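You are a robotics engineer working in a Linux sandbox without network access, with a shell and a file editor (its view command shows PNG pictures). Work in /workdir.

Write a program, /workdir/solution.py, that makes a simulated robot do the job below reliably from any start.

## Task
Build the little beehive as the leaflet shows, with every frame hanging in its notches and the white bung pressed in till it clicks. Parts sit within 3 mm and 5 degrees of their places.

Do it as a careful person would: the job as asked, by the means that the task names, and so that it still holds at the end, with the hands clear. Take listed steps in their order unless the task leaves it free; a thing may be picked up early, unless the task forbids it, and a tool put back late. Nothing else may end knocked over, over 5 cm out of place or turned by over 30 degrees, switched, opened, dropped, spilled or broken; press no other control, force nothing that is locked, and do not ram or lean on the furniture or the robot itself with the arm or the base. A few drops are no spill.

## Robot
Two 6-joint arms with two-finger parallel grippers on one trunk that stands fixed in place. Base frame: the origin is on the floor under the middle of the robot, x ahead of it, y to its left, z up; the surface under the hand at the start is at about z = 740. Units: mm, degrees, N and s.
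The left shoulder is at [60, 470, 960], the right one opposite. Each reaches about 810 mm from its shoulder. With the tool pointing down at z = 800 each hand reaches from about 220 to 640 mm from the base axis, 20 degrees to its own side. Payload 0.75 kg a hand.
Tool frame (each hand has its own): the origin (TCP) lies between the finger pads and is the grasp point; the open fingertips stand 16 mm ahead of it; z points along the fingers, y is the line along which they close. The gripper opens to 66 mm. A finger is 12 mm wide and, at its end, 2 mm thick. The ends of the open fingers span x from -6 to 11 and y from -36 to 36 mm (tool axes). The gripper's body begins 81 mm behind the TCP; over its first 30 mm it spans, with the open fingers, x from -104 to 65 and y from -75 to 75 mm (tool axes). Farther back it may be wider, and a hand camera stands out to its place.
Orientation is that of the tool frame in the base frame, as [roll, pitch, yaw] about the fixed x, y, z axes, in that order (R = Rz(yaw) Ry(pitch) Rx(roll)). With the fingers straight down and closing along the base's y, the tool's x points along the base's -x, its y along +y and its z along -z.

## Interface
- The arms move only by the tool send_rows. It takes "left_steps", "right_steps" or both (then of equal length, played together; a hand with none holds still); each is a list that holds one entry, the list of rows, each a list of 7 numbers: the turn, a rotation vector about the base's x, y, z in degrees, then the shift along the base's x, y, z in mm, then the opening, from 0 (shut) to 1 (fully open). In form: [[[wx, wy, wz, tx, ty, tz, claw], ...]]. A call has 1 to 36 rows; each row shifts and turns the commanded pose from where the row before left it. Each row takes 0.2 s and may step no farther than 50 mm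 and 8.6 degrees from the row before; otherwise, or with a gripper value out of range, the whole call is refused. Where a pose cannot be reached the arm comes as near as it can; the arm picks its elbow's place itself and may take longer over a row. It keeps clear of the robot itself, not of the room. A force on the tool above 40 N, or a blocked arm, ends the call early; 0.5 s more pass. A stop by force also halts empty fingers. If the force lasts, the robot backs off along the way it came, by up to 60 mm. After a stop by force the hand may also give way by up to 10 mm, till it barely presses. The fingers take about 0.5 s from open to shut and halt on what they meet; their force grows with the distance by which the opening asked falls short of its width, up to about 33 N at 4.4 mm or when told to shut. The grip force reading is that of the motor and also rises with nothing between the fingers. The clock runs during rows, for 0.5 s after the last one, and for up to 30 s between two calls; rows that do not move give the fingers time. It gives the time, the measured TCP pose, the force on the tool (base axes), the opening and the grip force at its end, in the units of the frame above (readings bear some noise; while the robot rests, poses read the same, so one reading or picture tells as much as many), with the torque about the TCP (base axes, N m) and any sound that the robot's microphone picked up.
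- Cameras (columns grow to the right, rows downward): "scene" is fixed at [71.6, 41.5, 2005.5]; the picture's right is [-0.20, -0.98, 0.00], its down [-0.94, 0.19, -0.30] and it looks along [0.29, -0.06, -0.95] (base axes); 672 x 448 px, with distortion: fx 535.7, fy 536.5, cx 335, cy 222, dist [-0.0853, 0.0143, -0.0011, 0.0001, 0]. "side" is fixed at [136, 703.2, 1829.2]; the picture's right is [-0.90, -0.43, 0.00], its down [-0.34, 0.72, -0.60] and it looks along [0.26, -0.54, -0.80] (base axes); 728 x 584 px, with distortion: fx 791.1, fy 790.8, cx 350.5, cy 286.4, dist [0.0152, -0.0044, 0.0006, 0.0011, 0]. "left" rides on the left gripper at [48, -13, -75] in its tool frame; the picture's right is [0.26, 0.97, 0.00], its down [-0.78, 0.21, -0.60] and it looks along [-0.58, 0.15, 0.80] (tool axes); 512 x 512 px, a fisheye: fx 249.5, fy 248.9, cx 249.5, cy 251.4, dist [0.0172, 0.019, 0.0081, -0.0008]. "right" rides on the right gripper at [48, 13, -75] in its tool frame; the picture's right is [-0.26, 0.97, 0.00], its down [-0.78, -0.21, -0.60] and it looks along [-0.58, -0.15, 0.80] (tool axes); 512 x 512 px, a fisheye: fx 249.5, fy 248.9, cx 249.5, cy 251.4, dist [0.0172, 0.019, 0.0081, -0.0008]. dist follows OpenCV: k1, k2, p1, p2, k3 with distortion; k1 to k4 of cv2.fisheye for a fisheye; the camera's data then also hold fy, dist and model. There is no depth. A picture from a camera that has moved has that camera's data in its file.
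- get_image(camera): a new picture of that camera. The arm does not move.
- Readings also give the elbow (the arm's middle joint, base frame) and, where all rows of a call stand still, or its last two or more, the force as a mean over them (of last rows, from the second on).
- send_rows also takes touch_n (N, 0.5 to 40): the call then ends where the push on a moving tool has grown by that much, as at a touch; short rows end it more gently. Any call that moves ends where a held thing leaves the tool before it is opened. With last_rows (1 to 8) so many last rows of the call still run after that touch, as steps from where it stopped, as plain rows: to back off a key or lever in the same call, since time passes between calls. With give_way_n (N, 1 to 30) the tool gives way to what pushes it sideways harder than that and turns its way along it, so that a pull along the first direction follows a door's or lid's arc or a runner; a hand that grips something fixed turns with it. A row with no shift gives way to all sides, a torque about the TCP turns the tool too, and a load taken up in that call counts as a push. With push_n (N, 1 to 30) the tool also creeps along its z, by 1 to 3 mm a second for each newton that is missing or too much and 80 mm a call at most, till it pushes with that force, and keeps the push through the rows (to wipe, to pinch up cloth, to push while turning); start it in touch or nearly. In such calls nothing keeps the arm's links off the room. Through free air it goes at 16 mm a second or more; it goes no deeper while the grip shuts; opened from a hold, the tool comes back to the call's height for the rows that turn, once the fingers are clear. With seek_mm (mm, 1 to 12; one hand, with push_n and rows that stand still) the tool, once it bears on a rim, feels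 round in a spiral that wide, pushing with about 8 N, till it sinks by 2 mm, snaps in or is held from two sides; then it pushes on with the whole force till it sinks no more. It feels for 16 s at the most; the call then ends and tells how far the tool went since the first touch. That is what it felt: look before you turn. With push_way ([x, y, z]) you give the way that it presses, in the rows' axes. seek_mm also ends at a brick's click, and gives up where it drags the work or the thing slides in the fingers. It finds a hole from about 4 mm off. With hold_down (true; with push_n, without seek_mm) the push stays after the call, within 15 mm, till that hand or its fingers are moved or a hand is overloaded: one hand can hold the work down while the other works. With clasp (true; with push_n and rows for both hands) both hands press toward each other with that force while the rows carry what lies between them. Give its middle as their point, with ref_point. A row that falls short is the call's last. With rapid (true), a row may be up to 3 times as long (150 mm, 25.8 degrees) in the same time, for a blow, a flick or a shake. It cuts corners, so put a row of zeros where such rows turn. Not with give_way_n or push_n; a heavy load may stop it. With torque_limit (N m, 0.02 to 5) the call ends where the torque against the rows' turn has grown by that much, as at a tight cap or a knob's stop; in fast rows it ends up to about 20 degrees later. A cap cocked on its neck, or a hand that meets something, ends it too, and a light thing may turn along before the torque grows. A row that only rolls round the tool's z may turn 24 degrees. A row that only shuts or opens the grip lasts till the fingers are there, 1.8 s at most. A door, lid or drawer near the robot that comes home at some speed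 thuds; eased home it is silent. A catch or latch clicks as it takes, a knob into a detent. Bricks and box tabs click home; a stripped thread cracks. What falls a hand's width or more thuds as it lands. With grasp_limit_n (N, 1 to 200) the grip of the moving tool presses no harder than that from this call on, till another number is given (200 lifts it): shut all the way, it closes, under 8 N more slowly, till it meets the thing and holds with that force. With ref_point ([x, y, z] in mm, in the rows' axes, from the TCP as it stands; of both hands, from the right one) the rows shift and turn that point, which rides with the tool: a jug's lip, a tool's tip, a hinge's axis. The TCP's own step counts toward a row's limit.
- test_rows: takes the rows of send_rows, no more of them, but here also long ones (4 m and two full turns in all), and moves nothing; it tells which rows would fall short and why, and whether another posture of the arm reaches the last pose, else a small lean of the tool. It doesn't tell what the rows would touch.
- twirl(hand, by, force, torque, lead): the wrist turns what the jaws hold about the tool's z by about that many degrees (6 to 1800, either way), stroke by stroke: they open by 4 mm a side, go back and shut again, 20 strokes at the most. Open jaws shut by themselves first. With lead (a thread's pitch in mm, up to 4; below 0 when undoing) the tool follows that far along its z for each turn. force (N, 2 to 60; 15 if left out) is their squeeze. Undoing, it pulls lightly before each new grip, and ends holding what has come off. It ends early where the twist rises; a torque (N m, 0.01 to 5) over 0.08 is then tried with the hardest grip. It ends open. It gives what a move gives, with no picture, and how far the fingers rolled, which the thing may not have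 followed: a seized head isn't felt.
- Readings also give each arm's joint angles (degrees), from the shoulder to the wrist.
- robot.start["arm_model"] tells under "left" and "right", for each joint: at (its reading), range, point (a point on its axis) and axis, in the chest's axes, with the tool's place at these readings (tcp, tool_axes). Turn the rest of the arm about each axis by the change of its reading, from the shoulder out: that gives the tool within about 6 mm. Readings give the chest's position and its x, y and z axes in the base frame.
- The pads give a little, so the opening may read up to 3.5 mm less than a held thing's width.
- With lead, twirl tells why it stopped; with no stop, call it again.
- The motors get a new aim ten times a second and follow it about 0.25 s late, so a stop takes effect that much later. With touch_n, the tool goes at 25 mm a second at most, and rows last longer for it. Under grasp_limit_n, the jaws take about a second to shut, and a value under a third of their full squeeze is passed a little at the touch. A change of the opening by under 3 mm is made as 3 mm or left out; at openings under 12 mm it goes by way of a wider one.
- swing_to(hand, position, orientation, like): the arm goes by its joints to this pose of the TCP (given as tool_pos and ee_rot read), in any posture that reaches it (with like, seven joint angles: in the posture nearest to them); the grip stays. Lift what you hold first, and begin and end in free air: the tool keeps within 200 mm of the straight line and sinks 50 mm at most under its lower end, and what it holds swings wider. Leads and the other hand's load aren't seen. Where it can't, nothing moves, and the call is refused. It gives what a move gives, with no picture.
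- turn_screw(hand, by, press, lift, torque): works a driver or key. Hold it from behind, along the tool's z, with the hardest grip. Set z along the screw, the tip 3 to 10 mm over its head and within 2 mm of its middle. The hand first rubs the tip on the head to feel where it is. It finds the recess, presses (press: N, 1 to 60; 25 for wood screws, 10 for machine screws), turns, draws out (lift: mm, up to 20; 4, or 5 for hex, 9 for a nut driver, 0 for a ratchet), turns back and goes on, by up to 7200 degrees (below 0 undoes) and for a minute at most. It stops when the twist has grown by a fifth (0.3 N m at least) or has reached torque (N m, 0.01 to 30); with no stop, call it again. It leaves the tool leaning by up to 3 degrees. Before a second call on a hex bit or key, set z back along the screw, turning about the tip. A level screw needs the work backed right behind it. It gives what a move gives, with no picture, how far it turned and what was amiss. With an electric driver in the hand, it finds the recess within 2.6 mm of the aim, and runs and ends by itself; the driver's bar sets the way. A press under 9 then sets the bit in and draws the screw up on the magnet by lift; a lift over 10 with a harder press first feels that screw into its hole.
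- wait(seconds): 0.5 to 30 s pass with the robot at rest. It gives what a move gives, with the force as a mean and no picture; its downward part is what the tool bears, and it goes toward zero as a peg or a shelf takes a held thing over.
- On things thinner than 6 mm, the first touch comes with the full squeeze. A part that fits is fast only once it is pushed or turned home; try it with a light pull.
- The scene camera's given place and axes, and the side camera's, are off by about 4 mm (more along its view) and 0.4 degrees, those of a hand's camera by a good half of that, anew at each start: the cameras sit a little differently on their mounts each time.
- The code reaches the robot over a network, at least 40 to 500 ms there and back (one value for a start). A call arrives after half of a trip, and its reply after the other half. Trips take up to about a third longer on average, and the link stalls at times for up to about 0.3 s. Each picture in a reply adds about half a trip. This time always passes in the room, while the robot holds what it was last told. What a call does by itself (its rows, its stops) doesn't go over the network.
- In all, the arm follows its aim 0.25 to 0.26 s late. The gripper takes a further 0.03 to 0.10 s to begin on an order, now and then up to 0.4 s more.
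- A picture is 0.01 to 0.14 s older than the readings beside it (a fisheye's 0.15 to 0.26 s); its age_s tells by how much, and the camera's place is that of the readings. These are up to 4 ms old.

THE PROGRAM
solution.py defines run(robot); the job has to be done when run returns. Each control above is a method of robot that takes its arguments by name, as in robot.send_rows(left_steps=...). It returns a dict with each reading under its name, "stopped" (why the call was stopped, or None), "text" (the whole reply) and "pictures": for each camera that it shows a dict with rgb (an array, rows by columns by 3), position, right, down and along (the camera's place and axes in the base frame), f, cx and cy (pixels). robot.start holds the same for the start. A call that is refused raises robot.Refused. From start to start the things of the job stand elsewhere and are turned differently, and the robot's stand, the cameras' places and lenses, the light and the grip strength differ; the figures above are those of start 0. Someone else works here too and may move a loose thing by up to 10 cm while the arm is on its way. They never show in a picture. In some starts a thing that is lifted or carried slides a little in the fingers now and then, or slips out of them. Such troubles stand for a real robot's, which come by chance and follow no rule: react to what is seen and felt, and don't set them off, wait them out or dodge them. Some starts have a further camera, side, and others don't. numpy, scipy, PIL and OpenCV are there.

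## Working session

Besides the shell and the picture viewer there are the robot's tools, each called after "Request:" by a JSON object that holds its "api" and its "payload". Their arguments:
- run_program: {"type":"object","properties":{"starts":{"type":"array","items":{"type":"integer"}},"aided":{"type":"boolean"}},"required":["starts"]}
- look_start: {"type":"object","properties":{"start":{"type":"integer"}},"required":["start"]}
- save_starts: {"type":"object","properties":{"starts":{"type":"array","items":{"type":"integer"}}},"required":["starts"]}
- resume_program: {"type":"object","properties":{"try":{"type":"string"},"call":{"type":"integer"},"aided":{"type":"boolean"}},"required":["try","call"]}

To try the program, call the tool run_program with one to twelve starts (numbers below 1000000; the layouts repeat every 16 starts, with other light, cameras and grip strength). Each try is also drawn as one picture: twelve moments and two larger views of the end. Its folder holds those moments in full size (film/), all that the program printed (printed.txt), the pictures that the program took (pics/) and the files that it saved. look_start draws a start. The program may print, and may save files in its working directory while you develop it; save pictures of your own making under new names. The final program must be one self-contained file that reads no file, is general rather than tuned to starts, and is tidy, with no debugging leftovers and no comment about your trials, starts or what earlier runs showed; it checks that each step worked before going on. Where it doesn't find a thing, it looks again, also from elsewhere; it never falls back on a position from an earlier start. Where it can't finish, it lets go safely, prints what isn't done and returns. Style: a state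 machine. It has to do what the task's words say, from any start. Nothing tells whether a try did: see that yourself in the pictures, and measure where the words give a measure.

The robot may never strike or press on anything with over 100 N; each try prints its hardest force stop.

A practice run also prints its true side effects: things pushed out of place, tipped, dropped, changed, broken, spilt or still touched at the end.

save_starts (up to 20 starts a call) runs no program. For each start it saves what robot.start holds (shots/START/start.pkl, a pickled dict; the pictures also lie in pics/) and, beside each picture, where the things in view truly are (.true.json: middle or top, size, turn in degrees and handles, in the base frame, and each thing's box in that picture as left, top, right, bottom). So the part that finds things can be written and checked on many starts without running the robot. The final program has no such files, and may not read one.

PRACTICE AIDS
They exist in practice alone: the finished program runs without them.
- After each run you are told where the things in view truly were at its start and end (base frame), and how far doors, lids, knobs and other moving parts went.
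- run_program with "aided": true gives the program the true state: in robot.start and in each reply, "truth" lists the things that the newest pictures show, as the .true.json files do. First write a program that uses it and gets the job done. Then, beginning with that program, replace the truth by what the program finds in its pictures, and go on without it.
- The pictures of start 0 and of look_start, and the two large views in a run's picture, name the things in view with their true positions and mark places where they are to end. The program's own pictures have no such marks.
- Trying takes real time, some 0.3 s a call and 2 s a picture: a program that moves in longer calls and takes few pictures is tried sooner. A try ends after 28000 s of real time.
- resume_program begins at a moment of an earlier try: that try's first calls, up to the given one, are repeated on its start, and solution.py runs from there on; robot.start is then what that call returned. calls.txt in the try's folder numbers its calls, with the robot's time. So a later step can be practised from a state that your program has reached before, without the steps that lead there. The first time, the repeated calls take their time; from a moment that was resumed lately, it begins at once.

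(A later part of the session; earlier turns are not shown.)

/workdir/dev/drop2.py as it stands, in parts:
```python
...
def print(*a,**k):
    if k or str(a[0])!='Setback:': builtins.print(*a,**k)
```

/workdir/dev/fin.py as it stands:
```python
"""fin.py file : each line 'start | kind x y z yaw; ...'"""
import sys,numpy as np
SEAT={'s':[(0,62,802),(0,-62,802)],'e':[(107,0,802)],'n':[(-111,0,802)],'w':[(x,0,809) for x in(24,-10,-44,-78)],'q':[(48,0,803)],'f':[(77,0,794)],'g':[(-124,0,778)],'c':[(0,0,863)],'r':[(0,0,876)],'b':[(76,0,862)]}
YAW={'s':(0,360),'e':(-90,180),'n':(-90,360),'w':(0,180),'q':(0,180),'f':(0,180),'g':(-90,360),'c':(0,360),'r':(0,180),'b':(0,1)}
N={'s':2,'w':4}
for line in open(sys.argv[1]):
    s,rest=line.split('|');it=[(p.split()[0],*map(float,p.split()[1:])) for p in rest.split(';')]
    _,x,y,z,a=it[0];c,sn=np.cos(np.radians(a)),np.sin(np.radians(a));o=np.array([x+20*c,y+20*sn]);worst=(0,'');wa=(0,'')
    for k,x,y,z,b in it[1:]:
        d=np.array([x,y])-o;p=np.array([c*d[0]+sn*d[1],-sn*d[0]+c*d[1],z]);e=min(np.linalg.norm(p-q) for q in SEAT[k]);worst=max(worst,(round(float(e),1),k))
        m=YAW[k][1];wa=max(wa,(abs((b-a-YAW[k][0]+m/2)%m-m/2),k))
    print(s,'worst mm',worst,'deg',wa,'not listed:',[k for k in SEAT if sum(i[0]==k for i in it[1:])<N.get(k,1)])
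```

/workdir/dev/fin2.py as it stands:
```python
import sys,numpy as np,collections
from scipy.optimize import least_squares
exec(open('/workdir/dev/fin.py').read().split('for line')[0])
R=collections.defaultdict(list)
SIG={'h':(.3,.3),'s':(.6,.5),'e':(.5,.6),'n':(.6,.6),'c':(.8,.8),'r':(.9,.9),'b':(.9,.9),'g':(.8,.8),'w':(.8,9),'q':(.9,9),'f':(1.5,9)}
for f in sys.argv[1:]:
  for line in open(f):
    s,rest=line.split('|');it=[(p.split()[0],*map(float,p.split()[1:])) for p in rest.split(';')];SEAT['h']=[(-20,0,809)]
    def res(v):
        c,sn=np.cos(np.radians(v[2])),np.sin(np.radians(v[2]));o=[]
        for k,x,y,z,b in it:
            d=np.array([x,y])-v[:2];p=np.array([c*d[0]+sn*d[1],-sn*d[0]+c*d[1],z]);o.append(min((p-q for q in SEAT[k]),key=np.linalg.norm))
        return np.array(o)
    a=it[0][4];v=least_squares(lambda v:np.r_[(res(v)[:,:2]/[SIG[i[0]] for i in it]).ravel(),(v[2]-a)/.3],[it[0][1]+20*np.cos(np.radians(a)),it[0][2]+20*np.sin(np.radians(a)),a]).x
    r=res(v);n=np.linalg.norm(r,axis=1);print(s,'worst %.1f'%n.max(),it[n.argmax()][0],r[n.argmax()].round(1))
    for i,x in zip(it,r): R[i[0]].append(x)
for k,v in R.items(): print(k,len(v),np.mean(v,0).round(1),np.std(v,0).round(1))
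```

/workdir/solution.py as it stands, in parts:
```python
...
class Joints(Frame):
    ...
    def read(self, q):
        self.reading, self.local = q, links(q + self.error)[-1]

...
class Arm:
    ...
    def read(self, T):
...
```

View /workdir/dev/v64.png

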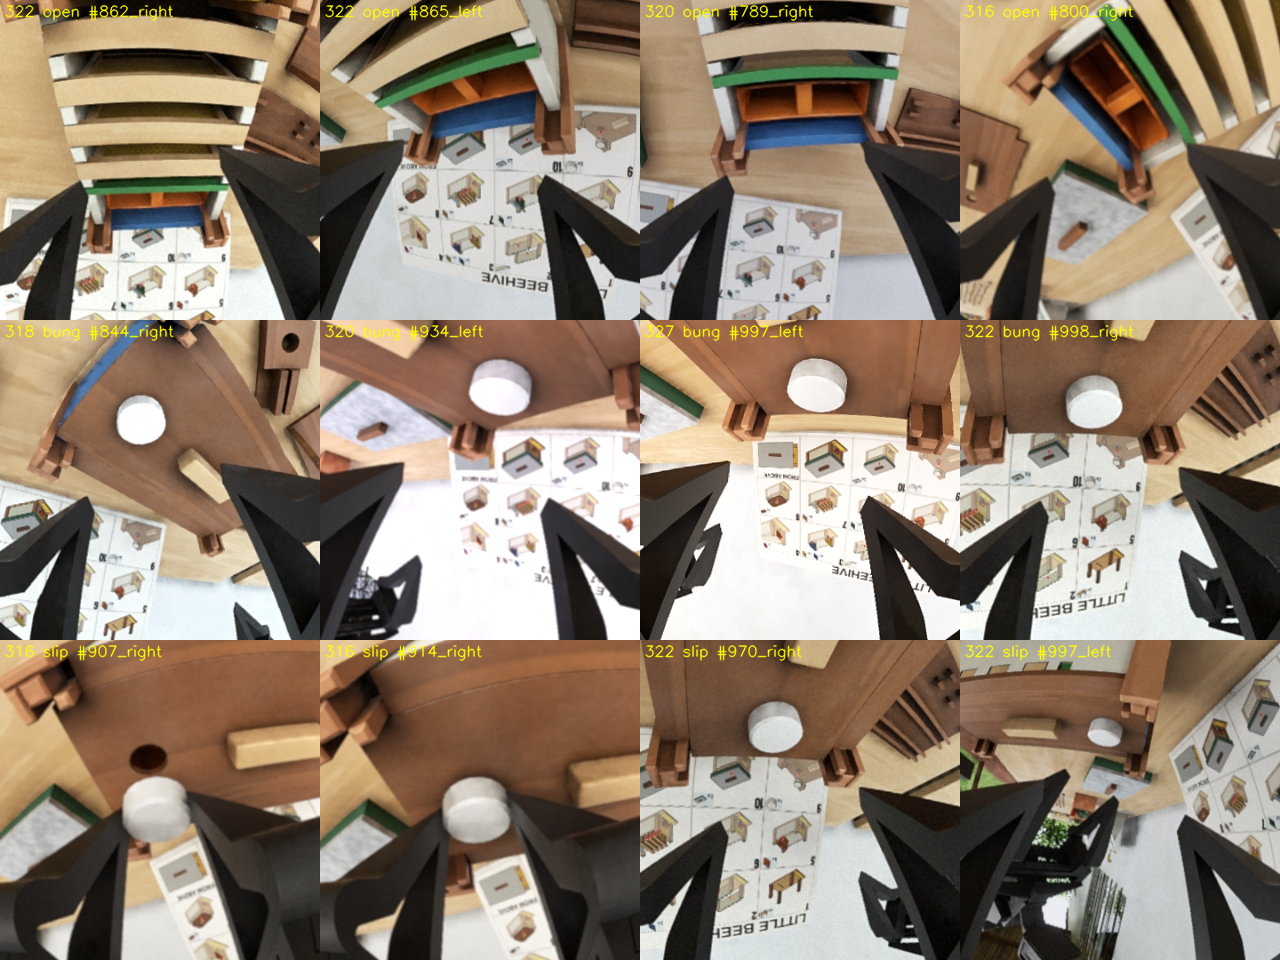

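```bash
cd /workdir/dev; cat > v65.py <<'E'
import cv2,glob,numpy as np,os
def pics(s): return sorted((int(os.path.basename(f).split('_')[0]),f) for f in glob.glob(f'../runs/064_start{s}/pics/*.png'))
def tile(f,t):
    im=cv2.resize(cv2.imread(f),(256,256));cv2.putText(im,t+' #'+os.path.basename(f)[:-4],(4,16),0,.5,(0,255,255),1,cv2.LINE_AA);return im
A=[tile(f,'316') for i,f in pics(316) if i>914][:5]+[tile(f,'322') for i,f in pics(322) if i>998][:10]+[tile(f,'322') for i,f in pics(322) if i<997][-5:]
cv2.imwrite('v65.png',np.vstack([np.hstack(A[i:i+5]) for i in (0,5,10,15)]))
for s in (316,322): print(s,len(pics(s)),pics(s)[-1][0],sum('get_image' in l for l in open(f'../runs/064_start{s}/calls.txt')))
L=[l.split() for l in open('../runs/064_start322/calls.txt') if 'get_image' in l];P=pics(322)[-len(L):]
print([(l[0],os.path.basename(p[1])) for l,p in zip(L,P) if 970<int(l[0])<1010])
E
python3 v65.py
```

```text
316 406 1018 402
322 404 1103 400
[('972', '1025_right.png'), ('981', '1034_right.png'), ('984', '1037_right.png'), ('986', '1039_right.png'), ('995', '1048_scene.png'), ('996', '1049_side.png'), ('998', '1051_right.png'), ('1000', '1053_right.png'), ('1002', '1055_right.png'), ('1003', '1056_scene.png'), ('1005', '1058_right.png')]
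```

View /workdir/dev/v65.png

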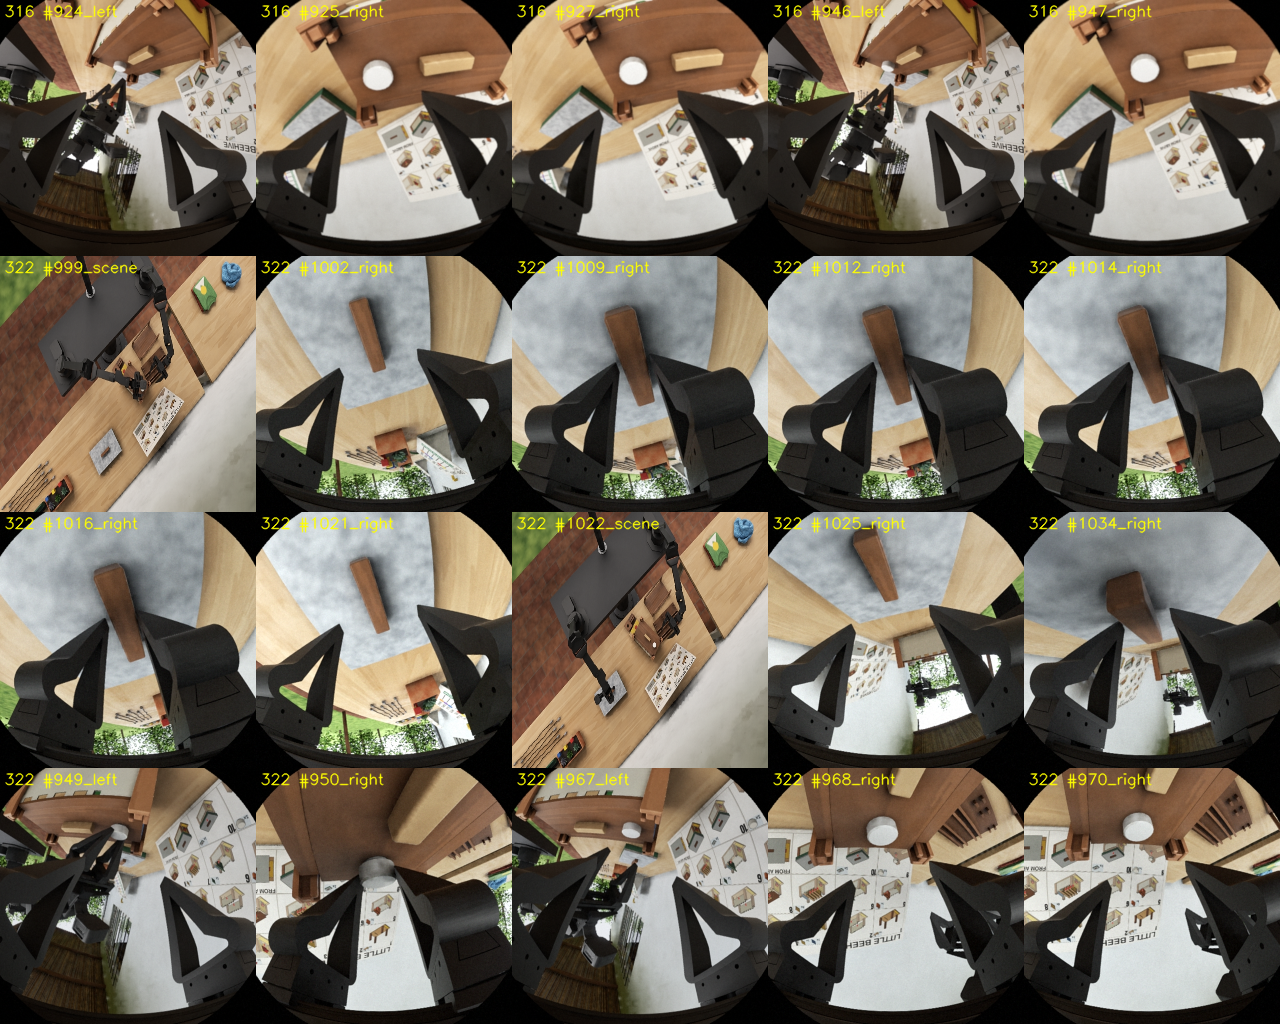

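```bash
cd /workdir/dev; cat > v66.py <<'E'
import cv2,glob,numpy as np,os
def pics(s): return sorted((int(os.path.basename(f).split('_')[0]),f) for f in glob.glob(f'../runs/064_start{s}/pics/*.png'))
def tile(s,c):
    L=[int(l.split()[0]) for l in open(f'../runs/064_start{s}/calls.txt') if 'get_image' in l];f=dict(zip(L,pics(s)[-len(L):]))[c][1]
    im=cv2.resize(cv2.imread(f),(320,300));cv2.putText(im,f'{s} call {c}',(4,16),0,.5,(0,255,255),1,cv2.LINE_AA);return im
cv2.imwrite('v66.png',np.hstack([tile(316,905),tile(316,917),tile(322,986),tile(322,995)]))
E
python3 v66.py; cd ..; cmp solution.py runs/064_start327/solution.py && echo same; grep -n "#" solution.py | grep -v "# ------" | cut -c1-170; python3 - <<'E'
import ast,re
s=open('/workdir/solution.py').read();t=ast.parse(s)
names=[n.name for n in ast.walk(t) if isinstance(n,(ast.FunctionDef,ast.ClassDef))]+[x.id for n in t.body if isinstance(n,ast.Assign) for g in n.targets for x in ast.walk(g) if isinstance(x,ast.Name)]
print('unused',[n for n in names if len(re.findall(r'\b'+n+r'\b',s))<2], 'prints',s.count('print('))
E
```

```text
same
97:# Colours from shade to full light, in a picture that is balanced on the table's middle colour.
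116:# How much more than wood's these colours vary when seen from near by.
196:        self.tumble = np.repeat([1, 130 / self.size], 3)       # the spread that moves its corners by a millimetre
587:        crowd = np.bincount(line, self.share)[line]     # samples on one edge have that edge's fault in common
589:        self.shift = np.zeros((len(body), 6 * len(poses)))      # pixels per small motion of each body
792:        chance = (body >= 0) * (np.bincount(material, body >= 0)[material] + 10) ** -0.85     # rare colours tell most
911:        picture.camera = Camera(picture.camera.belief, None, self.eye, (0.3, 0.3, 0.3, 0.1, 0.1, 0.1))     # stays here
1066:# Cuts through a finger: z, x from, x to, how far the inner face stands back, how far the outer one stands out.
1118:    # More lead for each 100 mm of lever by which the wrist and the tool weigh on a joint.
1204:            here = self.command[:3, 3]      # the robot takes a row to 0.01 degrees and 0.1 mm
1224:                rows = self.rows_to(np.where(moves, start + lead, order))      # takes up the slack first
1298:            if attempt and miss[2] < -6:        # something is in the way
1331:# A stop on the way down: its height and tolerance, the part's shift and lean along the seat's x and across it,
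1332:# whether the part is in free air there, and how much too high it may stay.
1374:# The gate's foot is laid against the wall, and then it too goes into its rails corner first.
1378:# The feeder enters well clear of the posts, and comes down between them and the floor's ridge.
1381:# The excluder's plate goes between the side walls corner first too; it leans round its top bar.
1400:# The height at which the free hand's camera aims while a part goes in, and how near it may come.
1403:# Ridges to take a thing by: middle of the top, yaw, width, places along it, depth of the tips, depth per cos(tilt).
1476:    if kind == 'feeder':        # on its side, it offers little but a slanting pinch on its bar
1516:# What taking a part by some grip costs, how the part leans then, and the pinch by which the other hand holds it out.
1729:        if self.too_far:        # it will be drawn nearer first
1758:# Things that stand on the table, the plainest to see first, with the parts that they hold at the outset.
1768:ABOVE_ALL = POST_TOP + 14      # a hand at this height clears things even where it doesn't know of them
1771:# A frame may have moved by about this spread, round and along these axes, from where it was or from some guesses;
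1772:# they are tried till the pictures agree well enough.
1775:# How far from where it was, and how much turned, a thing is searched for, and what a find must be worth.
1939:            turn = 30 if root.kind == 'leaflet' else search.turn        # a leaflet faces its reader
2077:                path[:, 4] = np.minimum(path[:, 4], max(122, arm.joints.reading[4], path[-1, 4]))     # the load may tip
2129:IN_HAND = np.array([0.8, 0.02, 0.8, 0.04, 1.6, 0.04])     # a held thing slides along the pads and swivels on them
2134:LOOSE = ('feeder', 'excluder', 'frame')     # these have room to creep across the hive
2288:        spread = IN_HAND * (1, 1, 1, 1, 0.15 if part.kind == 'bung' else 1, 1)      # the bung gives no leverage
unused [] prints 2
```

View /workdir/dev/v66.png

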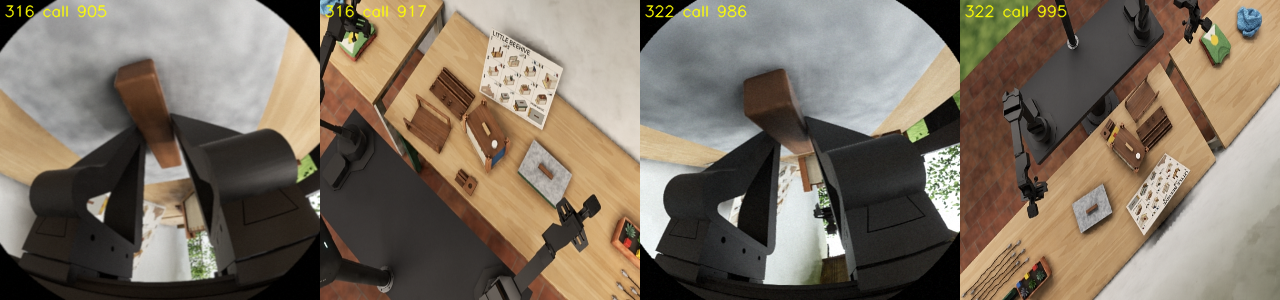

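Request:
{"api": "run_program", "payload": {"starts": [328,329,330,331]}}

```text
start 328: the program ran to its end; ended at 1431 s after 859 calls; force stops 0; side effects: none; picture: runs/065_start328/film.png
truly, at the start (base frame, mm): hive floor middle [538.0, -3.0, 809.0], turned -90.0 degrees; notched side wall middle [570.0, 350.0, 798.0], turned -82.0 degrees; notched side wall middle [621.0, 357.0, 798.0], turned -82.0 degrees; end wall middle [527.0, 275.0, 798.0], turned -82.0 degrees; entrance wall middle [505.0, 410.0, 798.0], turned -82.0 degrees; wax frame middle [388.0, 371.0, 808.0], turned -96.0 degrees; wax frame middle [384.0, 327.0, 808.0], turned -96.0 degrees; wax frame middle [379.0, 284.0, 808.0], turned -96.0 degrees; wax frame middle [374.0, 240.0, 808.0], turned -96.0 degrees; queen excluder middle [369.0, 196.0, 802.0], turned -96.0 degrees; candy feeder middle [374.0, -111.0, 782.0], turned 173.0 degrees; entrance gate middle [386.0, 56.0, 770.0], turned -105.0 degrees; crown board middle [363.0, -338.0, 751.0], turned 88.0 degrees; hive roof middle [574.0, -363.0, 768.0], turned -72.0 degrees; feed hole bung middle [658.0, 114.0, 750.0], turned -129.0 degrees; small parts block middle [389.0, 27.0, 753.0], turned -105.0 degrees
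truly, at the end (base frame, mm): hive floor middle [510.0, 2.0, 809.0], turned -102.0 degrees; notched side wall middle [566.0, -31.0, 802.0], turned -102.0 degrees; notched side wall middle [445.0, -5.0, 802.0], turned -102.0 degrees; end wall middle [483.0, -122.0, 802.0], turned -12.0 degrees; entrance wall middle [529.0, 90.0, 802.0], turned 168.0 degrees; wax frame middle [523.0, 58.0, 809.0], turned -102.0 degrees; wax frame middle [515.0, 26.0, 809.0], turned -102.0 degrees; wax frame middle [509.0, -9.0, 809.0], turned -102.0 degrees; wax frame middle [501.0, -41.0, 809.0], turned -103.0 degrees; queen excluder middle [495.0, -66.0, 803.0], turned -102.0 degrees; candy feeder middle [489.0, -94.0, 794.0], turned -102.0 degrees; entrance gate middle [532.0, 103.0, 778.0], turned 168.0 degrees; crown board middle [505.0, -18.0, 863.0], turned -102.0 degrees; hive roof middle [506.0, -17.0, 876.0], turned 78.0 degrees; feed hole bung middle [489.0, -93.0, 862.0], turned -139.0 degrees; frame cradle middle [379.0, 284.0, 791.0], turned -96.0 degrees
Setback: the crown board is not where it was
The hive is built.

start 329: the program ran to its end; ended at 1372 s after 885 calls; force stops 0; side effects: none; picture: runs/065_start329/film.png
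truly, at the start (base frame, mm): hive floor middle [537.0, -11.0, 809.0], turned -123.0 degrees; notched side wall middle [575.0, 317.0, 798.0], turned -77.0 degrees; notched side wall middle [625.0, 329.0, 798.0], turned -77.0 degrees; end wall middle [540.0, 239.0, 798.0], turned -77.0 degrees; entrance wall middle [505.0, 371.0, 798.0], turned -77.0 degrees; wax frame middle [353.0, 382.0, 808.0], turned -89.0 degrees; wax frame middle [354.0, 338.0, 808.0], turned -89.0 degrees; wax frame middle [354.0, 294.0, 808.0], turned -89.0 degrees; wax frame middle [354.0, 250.0, 808.0], turned -89.0 degrees; queen excluder middle [355.0, 206.0, 802.0], turned -89.0 degrees; candy feeder middle [354.0, -105.0, 782.0], turned -14.0 degrees; entrance gate middle [330.0, 99.0, 770.0], turned -91.0 degrees; crown board middle [398.0, -336.0, 751.0], turned -96.0 degrees; hive roof middle [605.0, -332.0, 768.0], turned -86.0 degrees; feed hole bung middle [293.0, -152.0, 750.0], turned -6.0 degrees; frame cradle middle [354.0, 294.0, 791.0], turned -89.0 degrees
truly, at the end (base frame, mm): hive floor middle [479.0, 32.0, 809.0], turned -101.0 degrees; notched side wall middle [536.0, 0.0, 802.0], turned -101.0 degrees; notched side wall middle [414.0, 22.0, 802.0], turned -101.0 degrees; end wall middle [456.0, -93.0, 802.0], turned -11.0 degrees; entrance wall middle [496.0, 121.0, 802.0], turned 169.0 degrees; wax frame middle [491.0, 88.0, 809.0], turned -100.0 degrees; wax frame middle [485.0, 54.0, 809.0], turned -100.0 degrees; wax frame middle [477.0, 22.0, 809.0], turned -100.0 degrees; wax frame middle [472.0, -12.0, 809.0], turned -100.0 degrees; queen excluder middle [467.0, -37.0, 803.0], turned -100.0 degrees; candy feeder middle [461.0, -64.0, 794.0], turned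 79.0 degrees; entrance gate middle [499.0, 133.0, 778.0], turned 169.0 degrees; crown board middle [475.0, 12.0, 863.0], turned -101.0 degrees; hive roof middle [476.0, 12.0, 876.0], turned -101.0 degrees; feed hole bung middle [460.0, -62.0, 862.0], turned -125.0 degrees; frame cradle middle [354.0, 294.0, 791.0], turned -89.0 degrees
The hive is built.

start 330: the program ran to its end; ended at 1555 s after 816 calls; force stops 0; side effects: none; picture: runs/065_start330/film.png
truly, at the start (base frame, mm): hive floor middle [565.0, 0.0, 809.0], turned -112.0 degrees; notched side wall middle [597.0, 335.0, 798.0], turned -78.0 degrees; notched side wall middle [648.0, 346.0, 798.0], turned -78.0 degrees; end wall middle [560.0, 258.0, 798.0], turned -78.0 degrees; entrance wall middle [528.0, 390.0, 798.0], turned -78.0 degrees; wax frame middle [360.0, 446.0, 808.0], turned -78.0 degrees; wax frame middle [369.0, 403.0, 808.0], turned -78.0 degrees; wax frame middle [379.0, 360.0, 808.0], turned -78.0 degrees; wax frame middle [388.0, 317.0, 808.0], turned -78.0 degrees; queen excluder middle [397.0, 274.0, 802.0], turned -78.0 degrees; candy feeder middle [363.0, -122.0, 782.0], turned 69.0 degrees; entrance gate middle [363.0, 114.0, 770.0], turned -105.0 degrees; crown board middle [401.0, -416.0, 751.0], turned 87.0 degrees; hive roof middle [586.0, -324.0, 768.0], turned -89.0 degrees; feed hole bung middle [400.0, -198.0, 750.0], turned -97.0 degrees; small parts block middle [366.0, 85.0, 753.0], turned -105.0 degrees
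truly, at the end (base frame, mm): hive floor middle [474.0, 60.0, 809.0], turned -103.0 degrees; notched side wall middle [530.0, 27.0, 802.0], turned -103.0 degrees; notched side wall middle [409.0, 54.0, 802.0], turned -103.0 degrees; end wall middle [445.0, -64.0, 802.0], turned -13.0 degrees; entrance wall middle [495.0, 148.0, 802.0], turned 167.0 degrees; wax frame middle [488.0, 115.0, 809.0], turned -102.0 degrees; wax frame middle [481.0, 83.0, 809.0], turned -102.0 degrees; wax frame middle [472.0, 50.0, 809.0], turned -102.0 degrees; wax frame middle [463.0, 17.0, 809.0], turned -103.0 degrees; queen excluder middle [458.0, -7.0, 803.0], turned -102.0 degrees; candy feeder middle [450.0, -35.0, 794.0], turned 77.0 degrees; entrance gate middle [498.0, 161.0, 778.0], turned 167.0 degrees; crown board middle [469.0, 40.0, 863.0], turned -103.0 degrees; hive roof middle [469.0, 41.0, 876.0], turned -103.0 degrees; feed hole bung middle [452.0, -34.0, 862.0], turned 162.0 degrees; frame cradle middle [379.0, 360.0, 791.0], turned -78.0 degrees
The hive is built.

start 331: the program ran to its end; ended at 1841 s after 920 calls; force stops 0; side effects: none; picture: runs/065_start331/film.png
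truly, at the start (base frame, mm): hive floor middle [539.0, -76.0, 809.0], turned -88.0 degrees; notched side wall middle [559.0, 254.0, 798.0], turned -84.0 degrees; notched side wall middle [611.0, 259.0, 798.0], turned -84.0 degrees; end wall middle [515.0, 180.0, 798.0], turned -84.0 degrees; entrance wall middle [496.0, 315.0, 798.0], turned -84.0 degrees; wax frame middle [373.0, 365.0, 808.0], turned -92.0 degrees; wax frame middle [372.0, 321.0, 808.0], turned -92.0 degrees; wax frame middle [370.0, 277.0, 808.0], turned -92.0 degrees; wax frame middle [369.0, 233.0, 808.0], turned -92.0 degrees; queen excluder middle [368.0, 189.0, 802.0], turned -92.0 degrees; candy feeder middle [355.0, -133.0, 782.0], turned 13.0 degrees; entrance gate middle [378.0, 35.0, 770.0], turned -92.0 degrees; crown board middle [369.0, -429.0, 751.0], turned -82.0 degrees; hive roof middle [570.0, -453.0, 768.0], turned 81.0 degrees; feed hole bung middle [344.0, -275.0, 750.0], turned 102.0 degrees; small parts block middle [388.0, 8.0, 753.0], turned -92.0 degrees
truly, at the end (base frame, mm): hive floor middle [520.0, -43.0, 809.0], turned -124.0 degrees; notched side wall middle [560.0, -95.0, 802.0], turned -124.0 degrees; notched side wall middle [458.0, -24.0, 802.0], turned -124.0 degrees; end wall middle [449.0, -148.0, 802.0], turned -34.0 degrees; entrance wall middle [571.0, 33.0, 802.0], turned 146.0 degrees; wax frame middle [552.0, 5.0, 809.0], turned -124.0 degrees; wax frame middle [533.0, -23.0, 809.0], turned -125.0 degrees; wax frame middle [514.0, -51.0, 809.0], turned -125.0 degrees; wax frame middle [495.0, -79.0, 809.0], turned -124.0 degrees; queen excluder middle [482.0, -100.0, 803.0], turned -125.0 degrees; candy feeder middle [466.0, -123.0, 794.0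], turned 56.0 degrees; entrance gate middle [578.0, 44.0, 778.0], turned 146.0 degrees; crown board middle [508.0, -60.0, 863.0], turned -124.0 degrees; hive roof middle [509.0, -59.0, 876.0], turned 56.0 degrees
The hive is built.
```

```bash
cd /workdir/dev; cat > f65.txt <<'E'
328|h 510 2 809 -102;s 566 -31 802 -102;s 445 -5 802 -102;e 483 -122 802 -12;n 529 90 802 168;w 523 58 809 -102;w 515 26 809 -102;w 509 -9 809 -102;w 501 -41 809 -103;q 495 -66 803 -102;f 489 -94 794 -102;g 532 103 778 168;c 505 -18 863 -102;r 506 -17 876 78;b 489 -93 862 -139
329|h 479 32 809 -101;s 536 0 802 -101;s 414 22 802 -101;e 456 -93 802 -11;n 496 121 802 169;w 491 88 809 -100;w 485 54 809 -100;w 477 22 809 -100;w 472 -12 809 -100;q 467 -37 803 -100;f 461 -64 794 79;g 499 133 778 169;c 475 12 863 -101;r 476 12 876 -101;b 460 -62 862 -125
330|h 474 60 809 -103;s 530 27 802 -103;s 409 54 802 -103;e 445 -64 802 -13;n 495 148 802 167;w 488 115 809 -102;w 481 83 809 -102;w 472 50 809 -102;w 463 17 809 -103;q 458 -7 803 -102;f 450 -35 794 77;g 498 161 778 167;c 469 40 863 -103;r 469 41 876 -103;b 452 -34 862 162
331|h 520 -43 809 -124;s 560 -95 802 -124;s 458 -24 802 -124;e 449 -148 802 -34;n 571 33 802 146;w 552 5 809 -124;w 533 -23 809 -125;w 514 -51 809 -125;w 495 -79 809 -124;q 482 -100 803 -125;f 466 -123 794 56;g 578 44 778 146;c 508 -60 863 -124;r 509 -59 876 56
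E
python3 fin2.py f65.txt | head -4; cmp ../solution.py ../runs/065_start331/solution.py && cmp ../solution.py bak/solution_064.py && echo unchanged
python3 - <<'E'
import cv2,glob,numpy as np
cv2.imwrite('v67.png',np.vstack([np.hstack([cv2.resize(cv2.imread(sorted(glob.glob(f'../runs/065_start{s}/film/*.png'))[k]),(480,320)) for s,k in row]) for row in (((328,-1),(329,-1),(330,-1)),((331,-3),(331,-2),(331,-1)))]))
E
```

```text
328 worst 1.6 w [0.6 1.5 0. ]
329 worst 1.9 w [0.8 1.7 0. ]
330 worst 2.0 f [ 0.7 -1.8  0. ]
331 worst 1.0 c [ 0.9 -0.4  0. ]
unchanged
```

View /workdir/dev/v67.png

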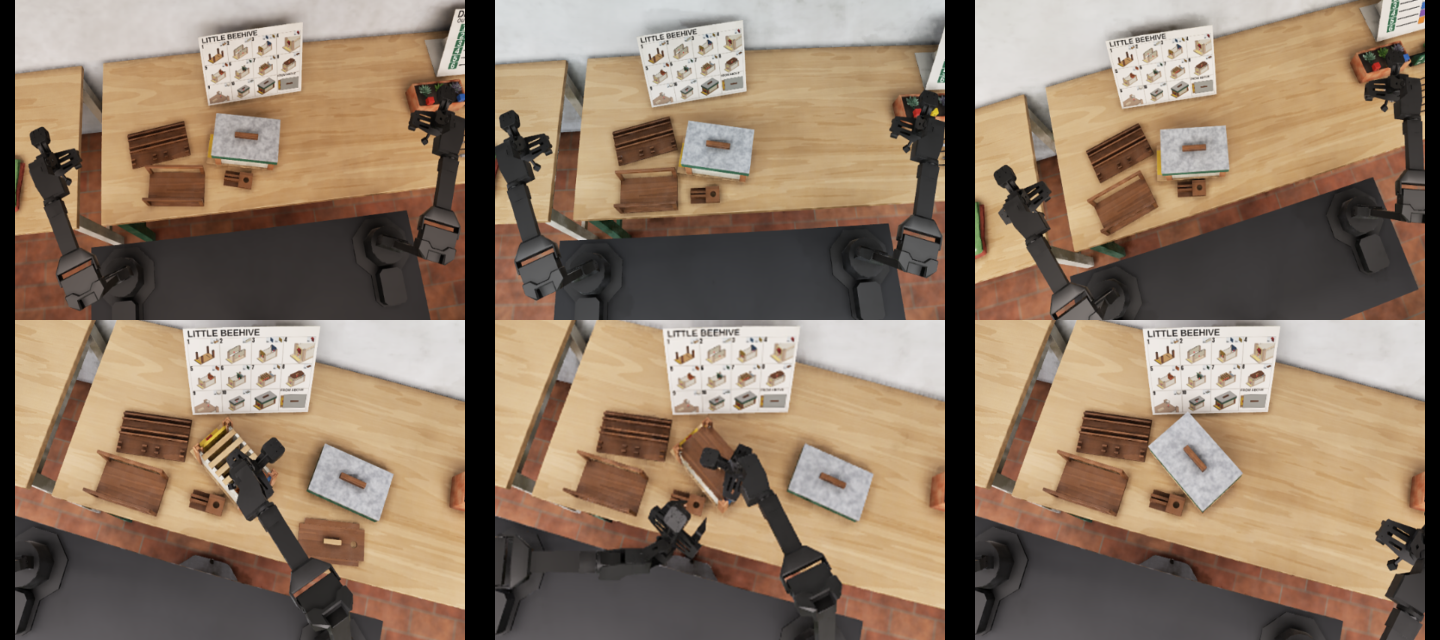

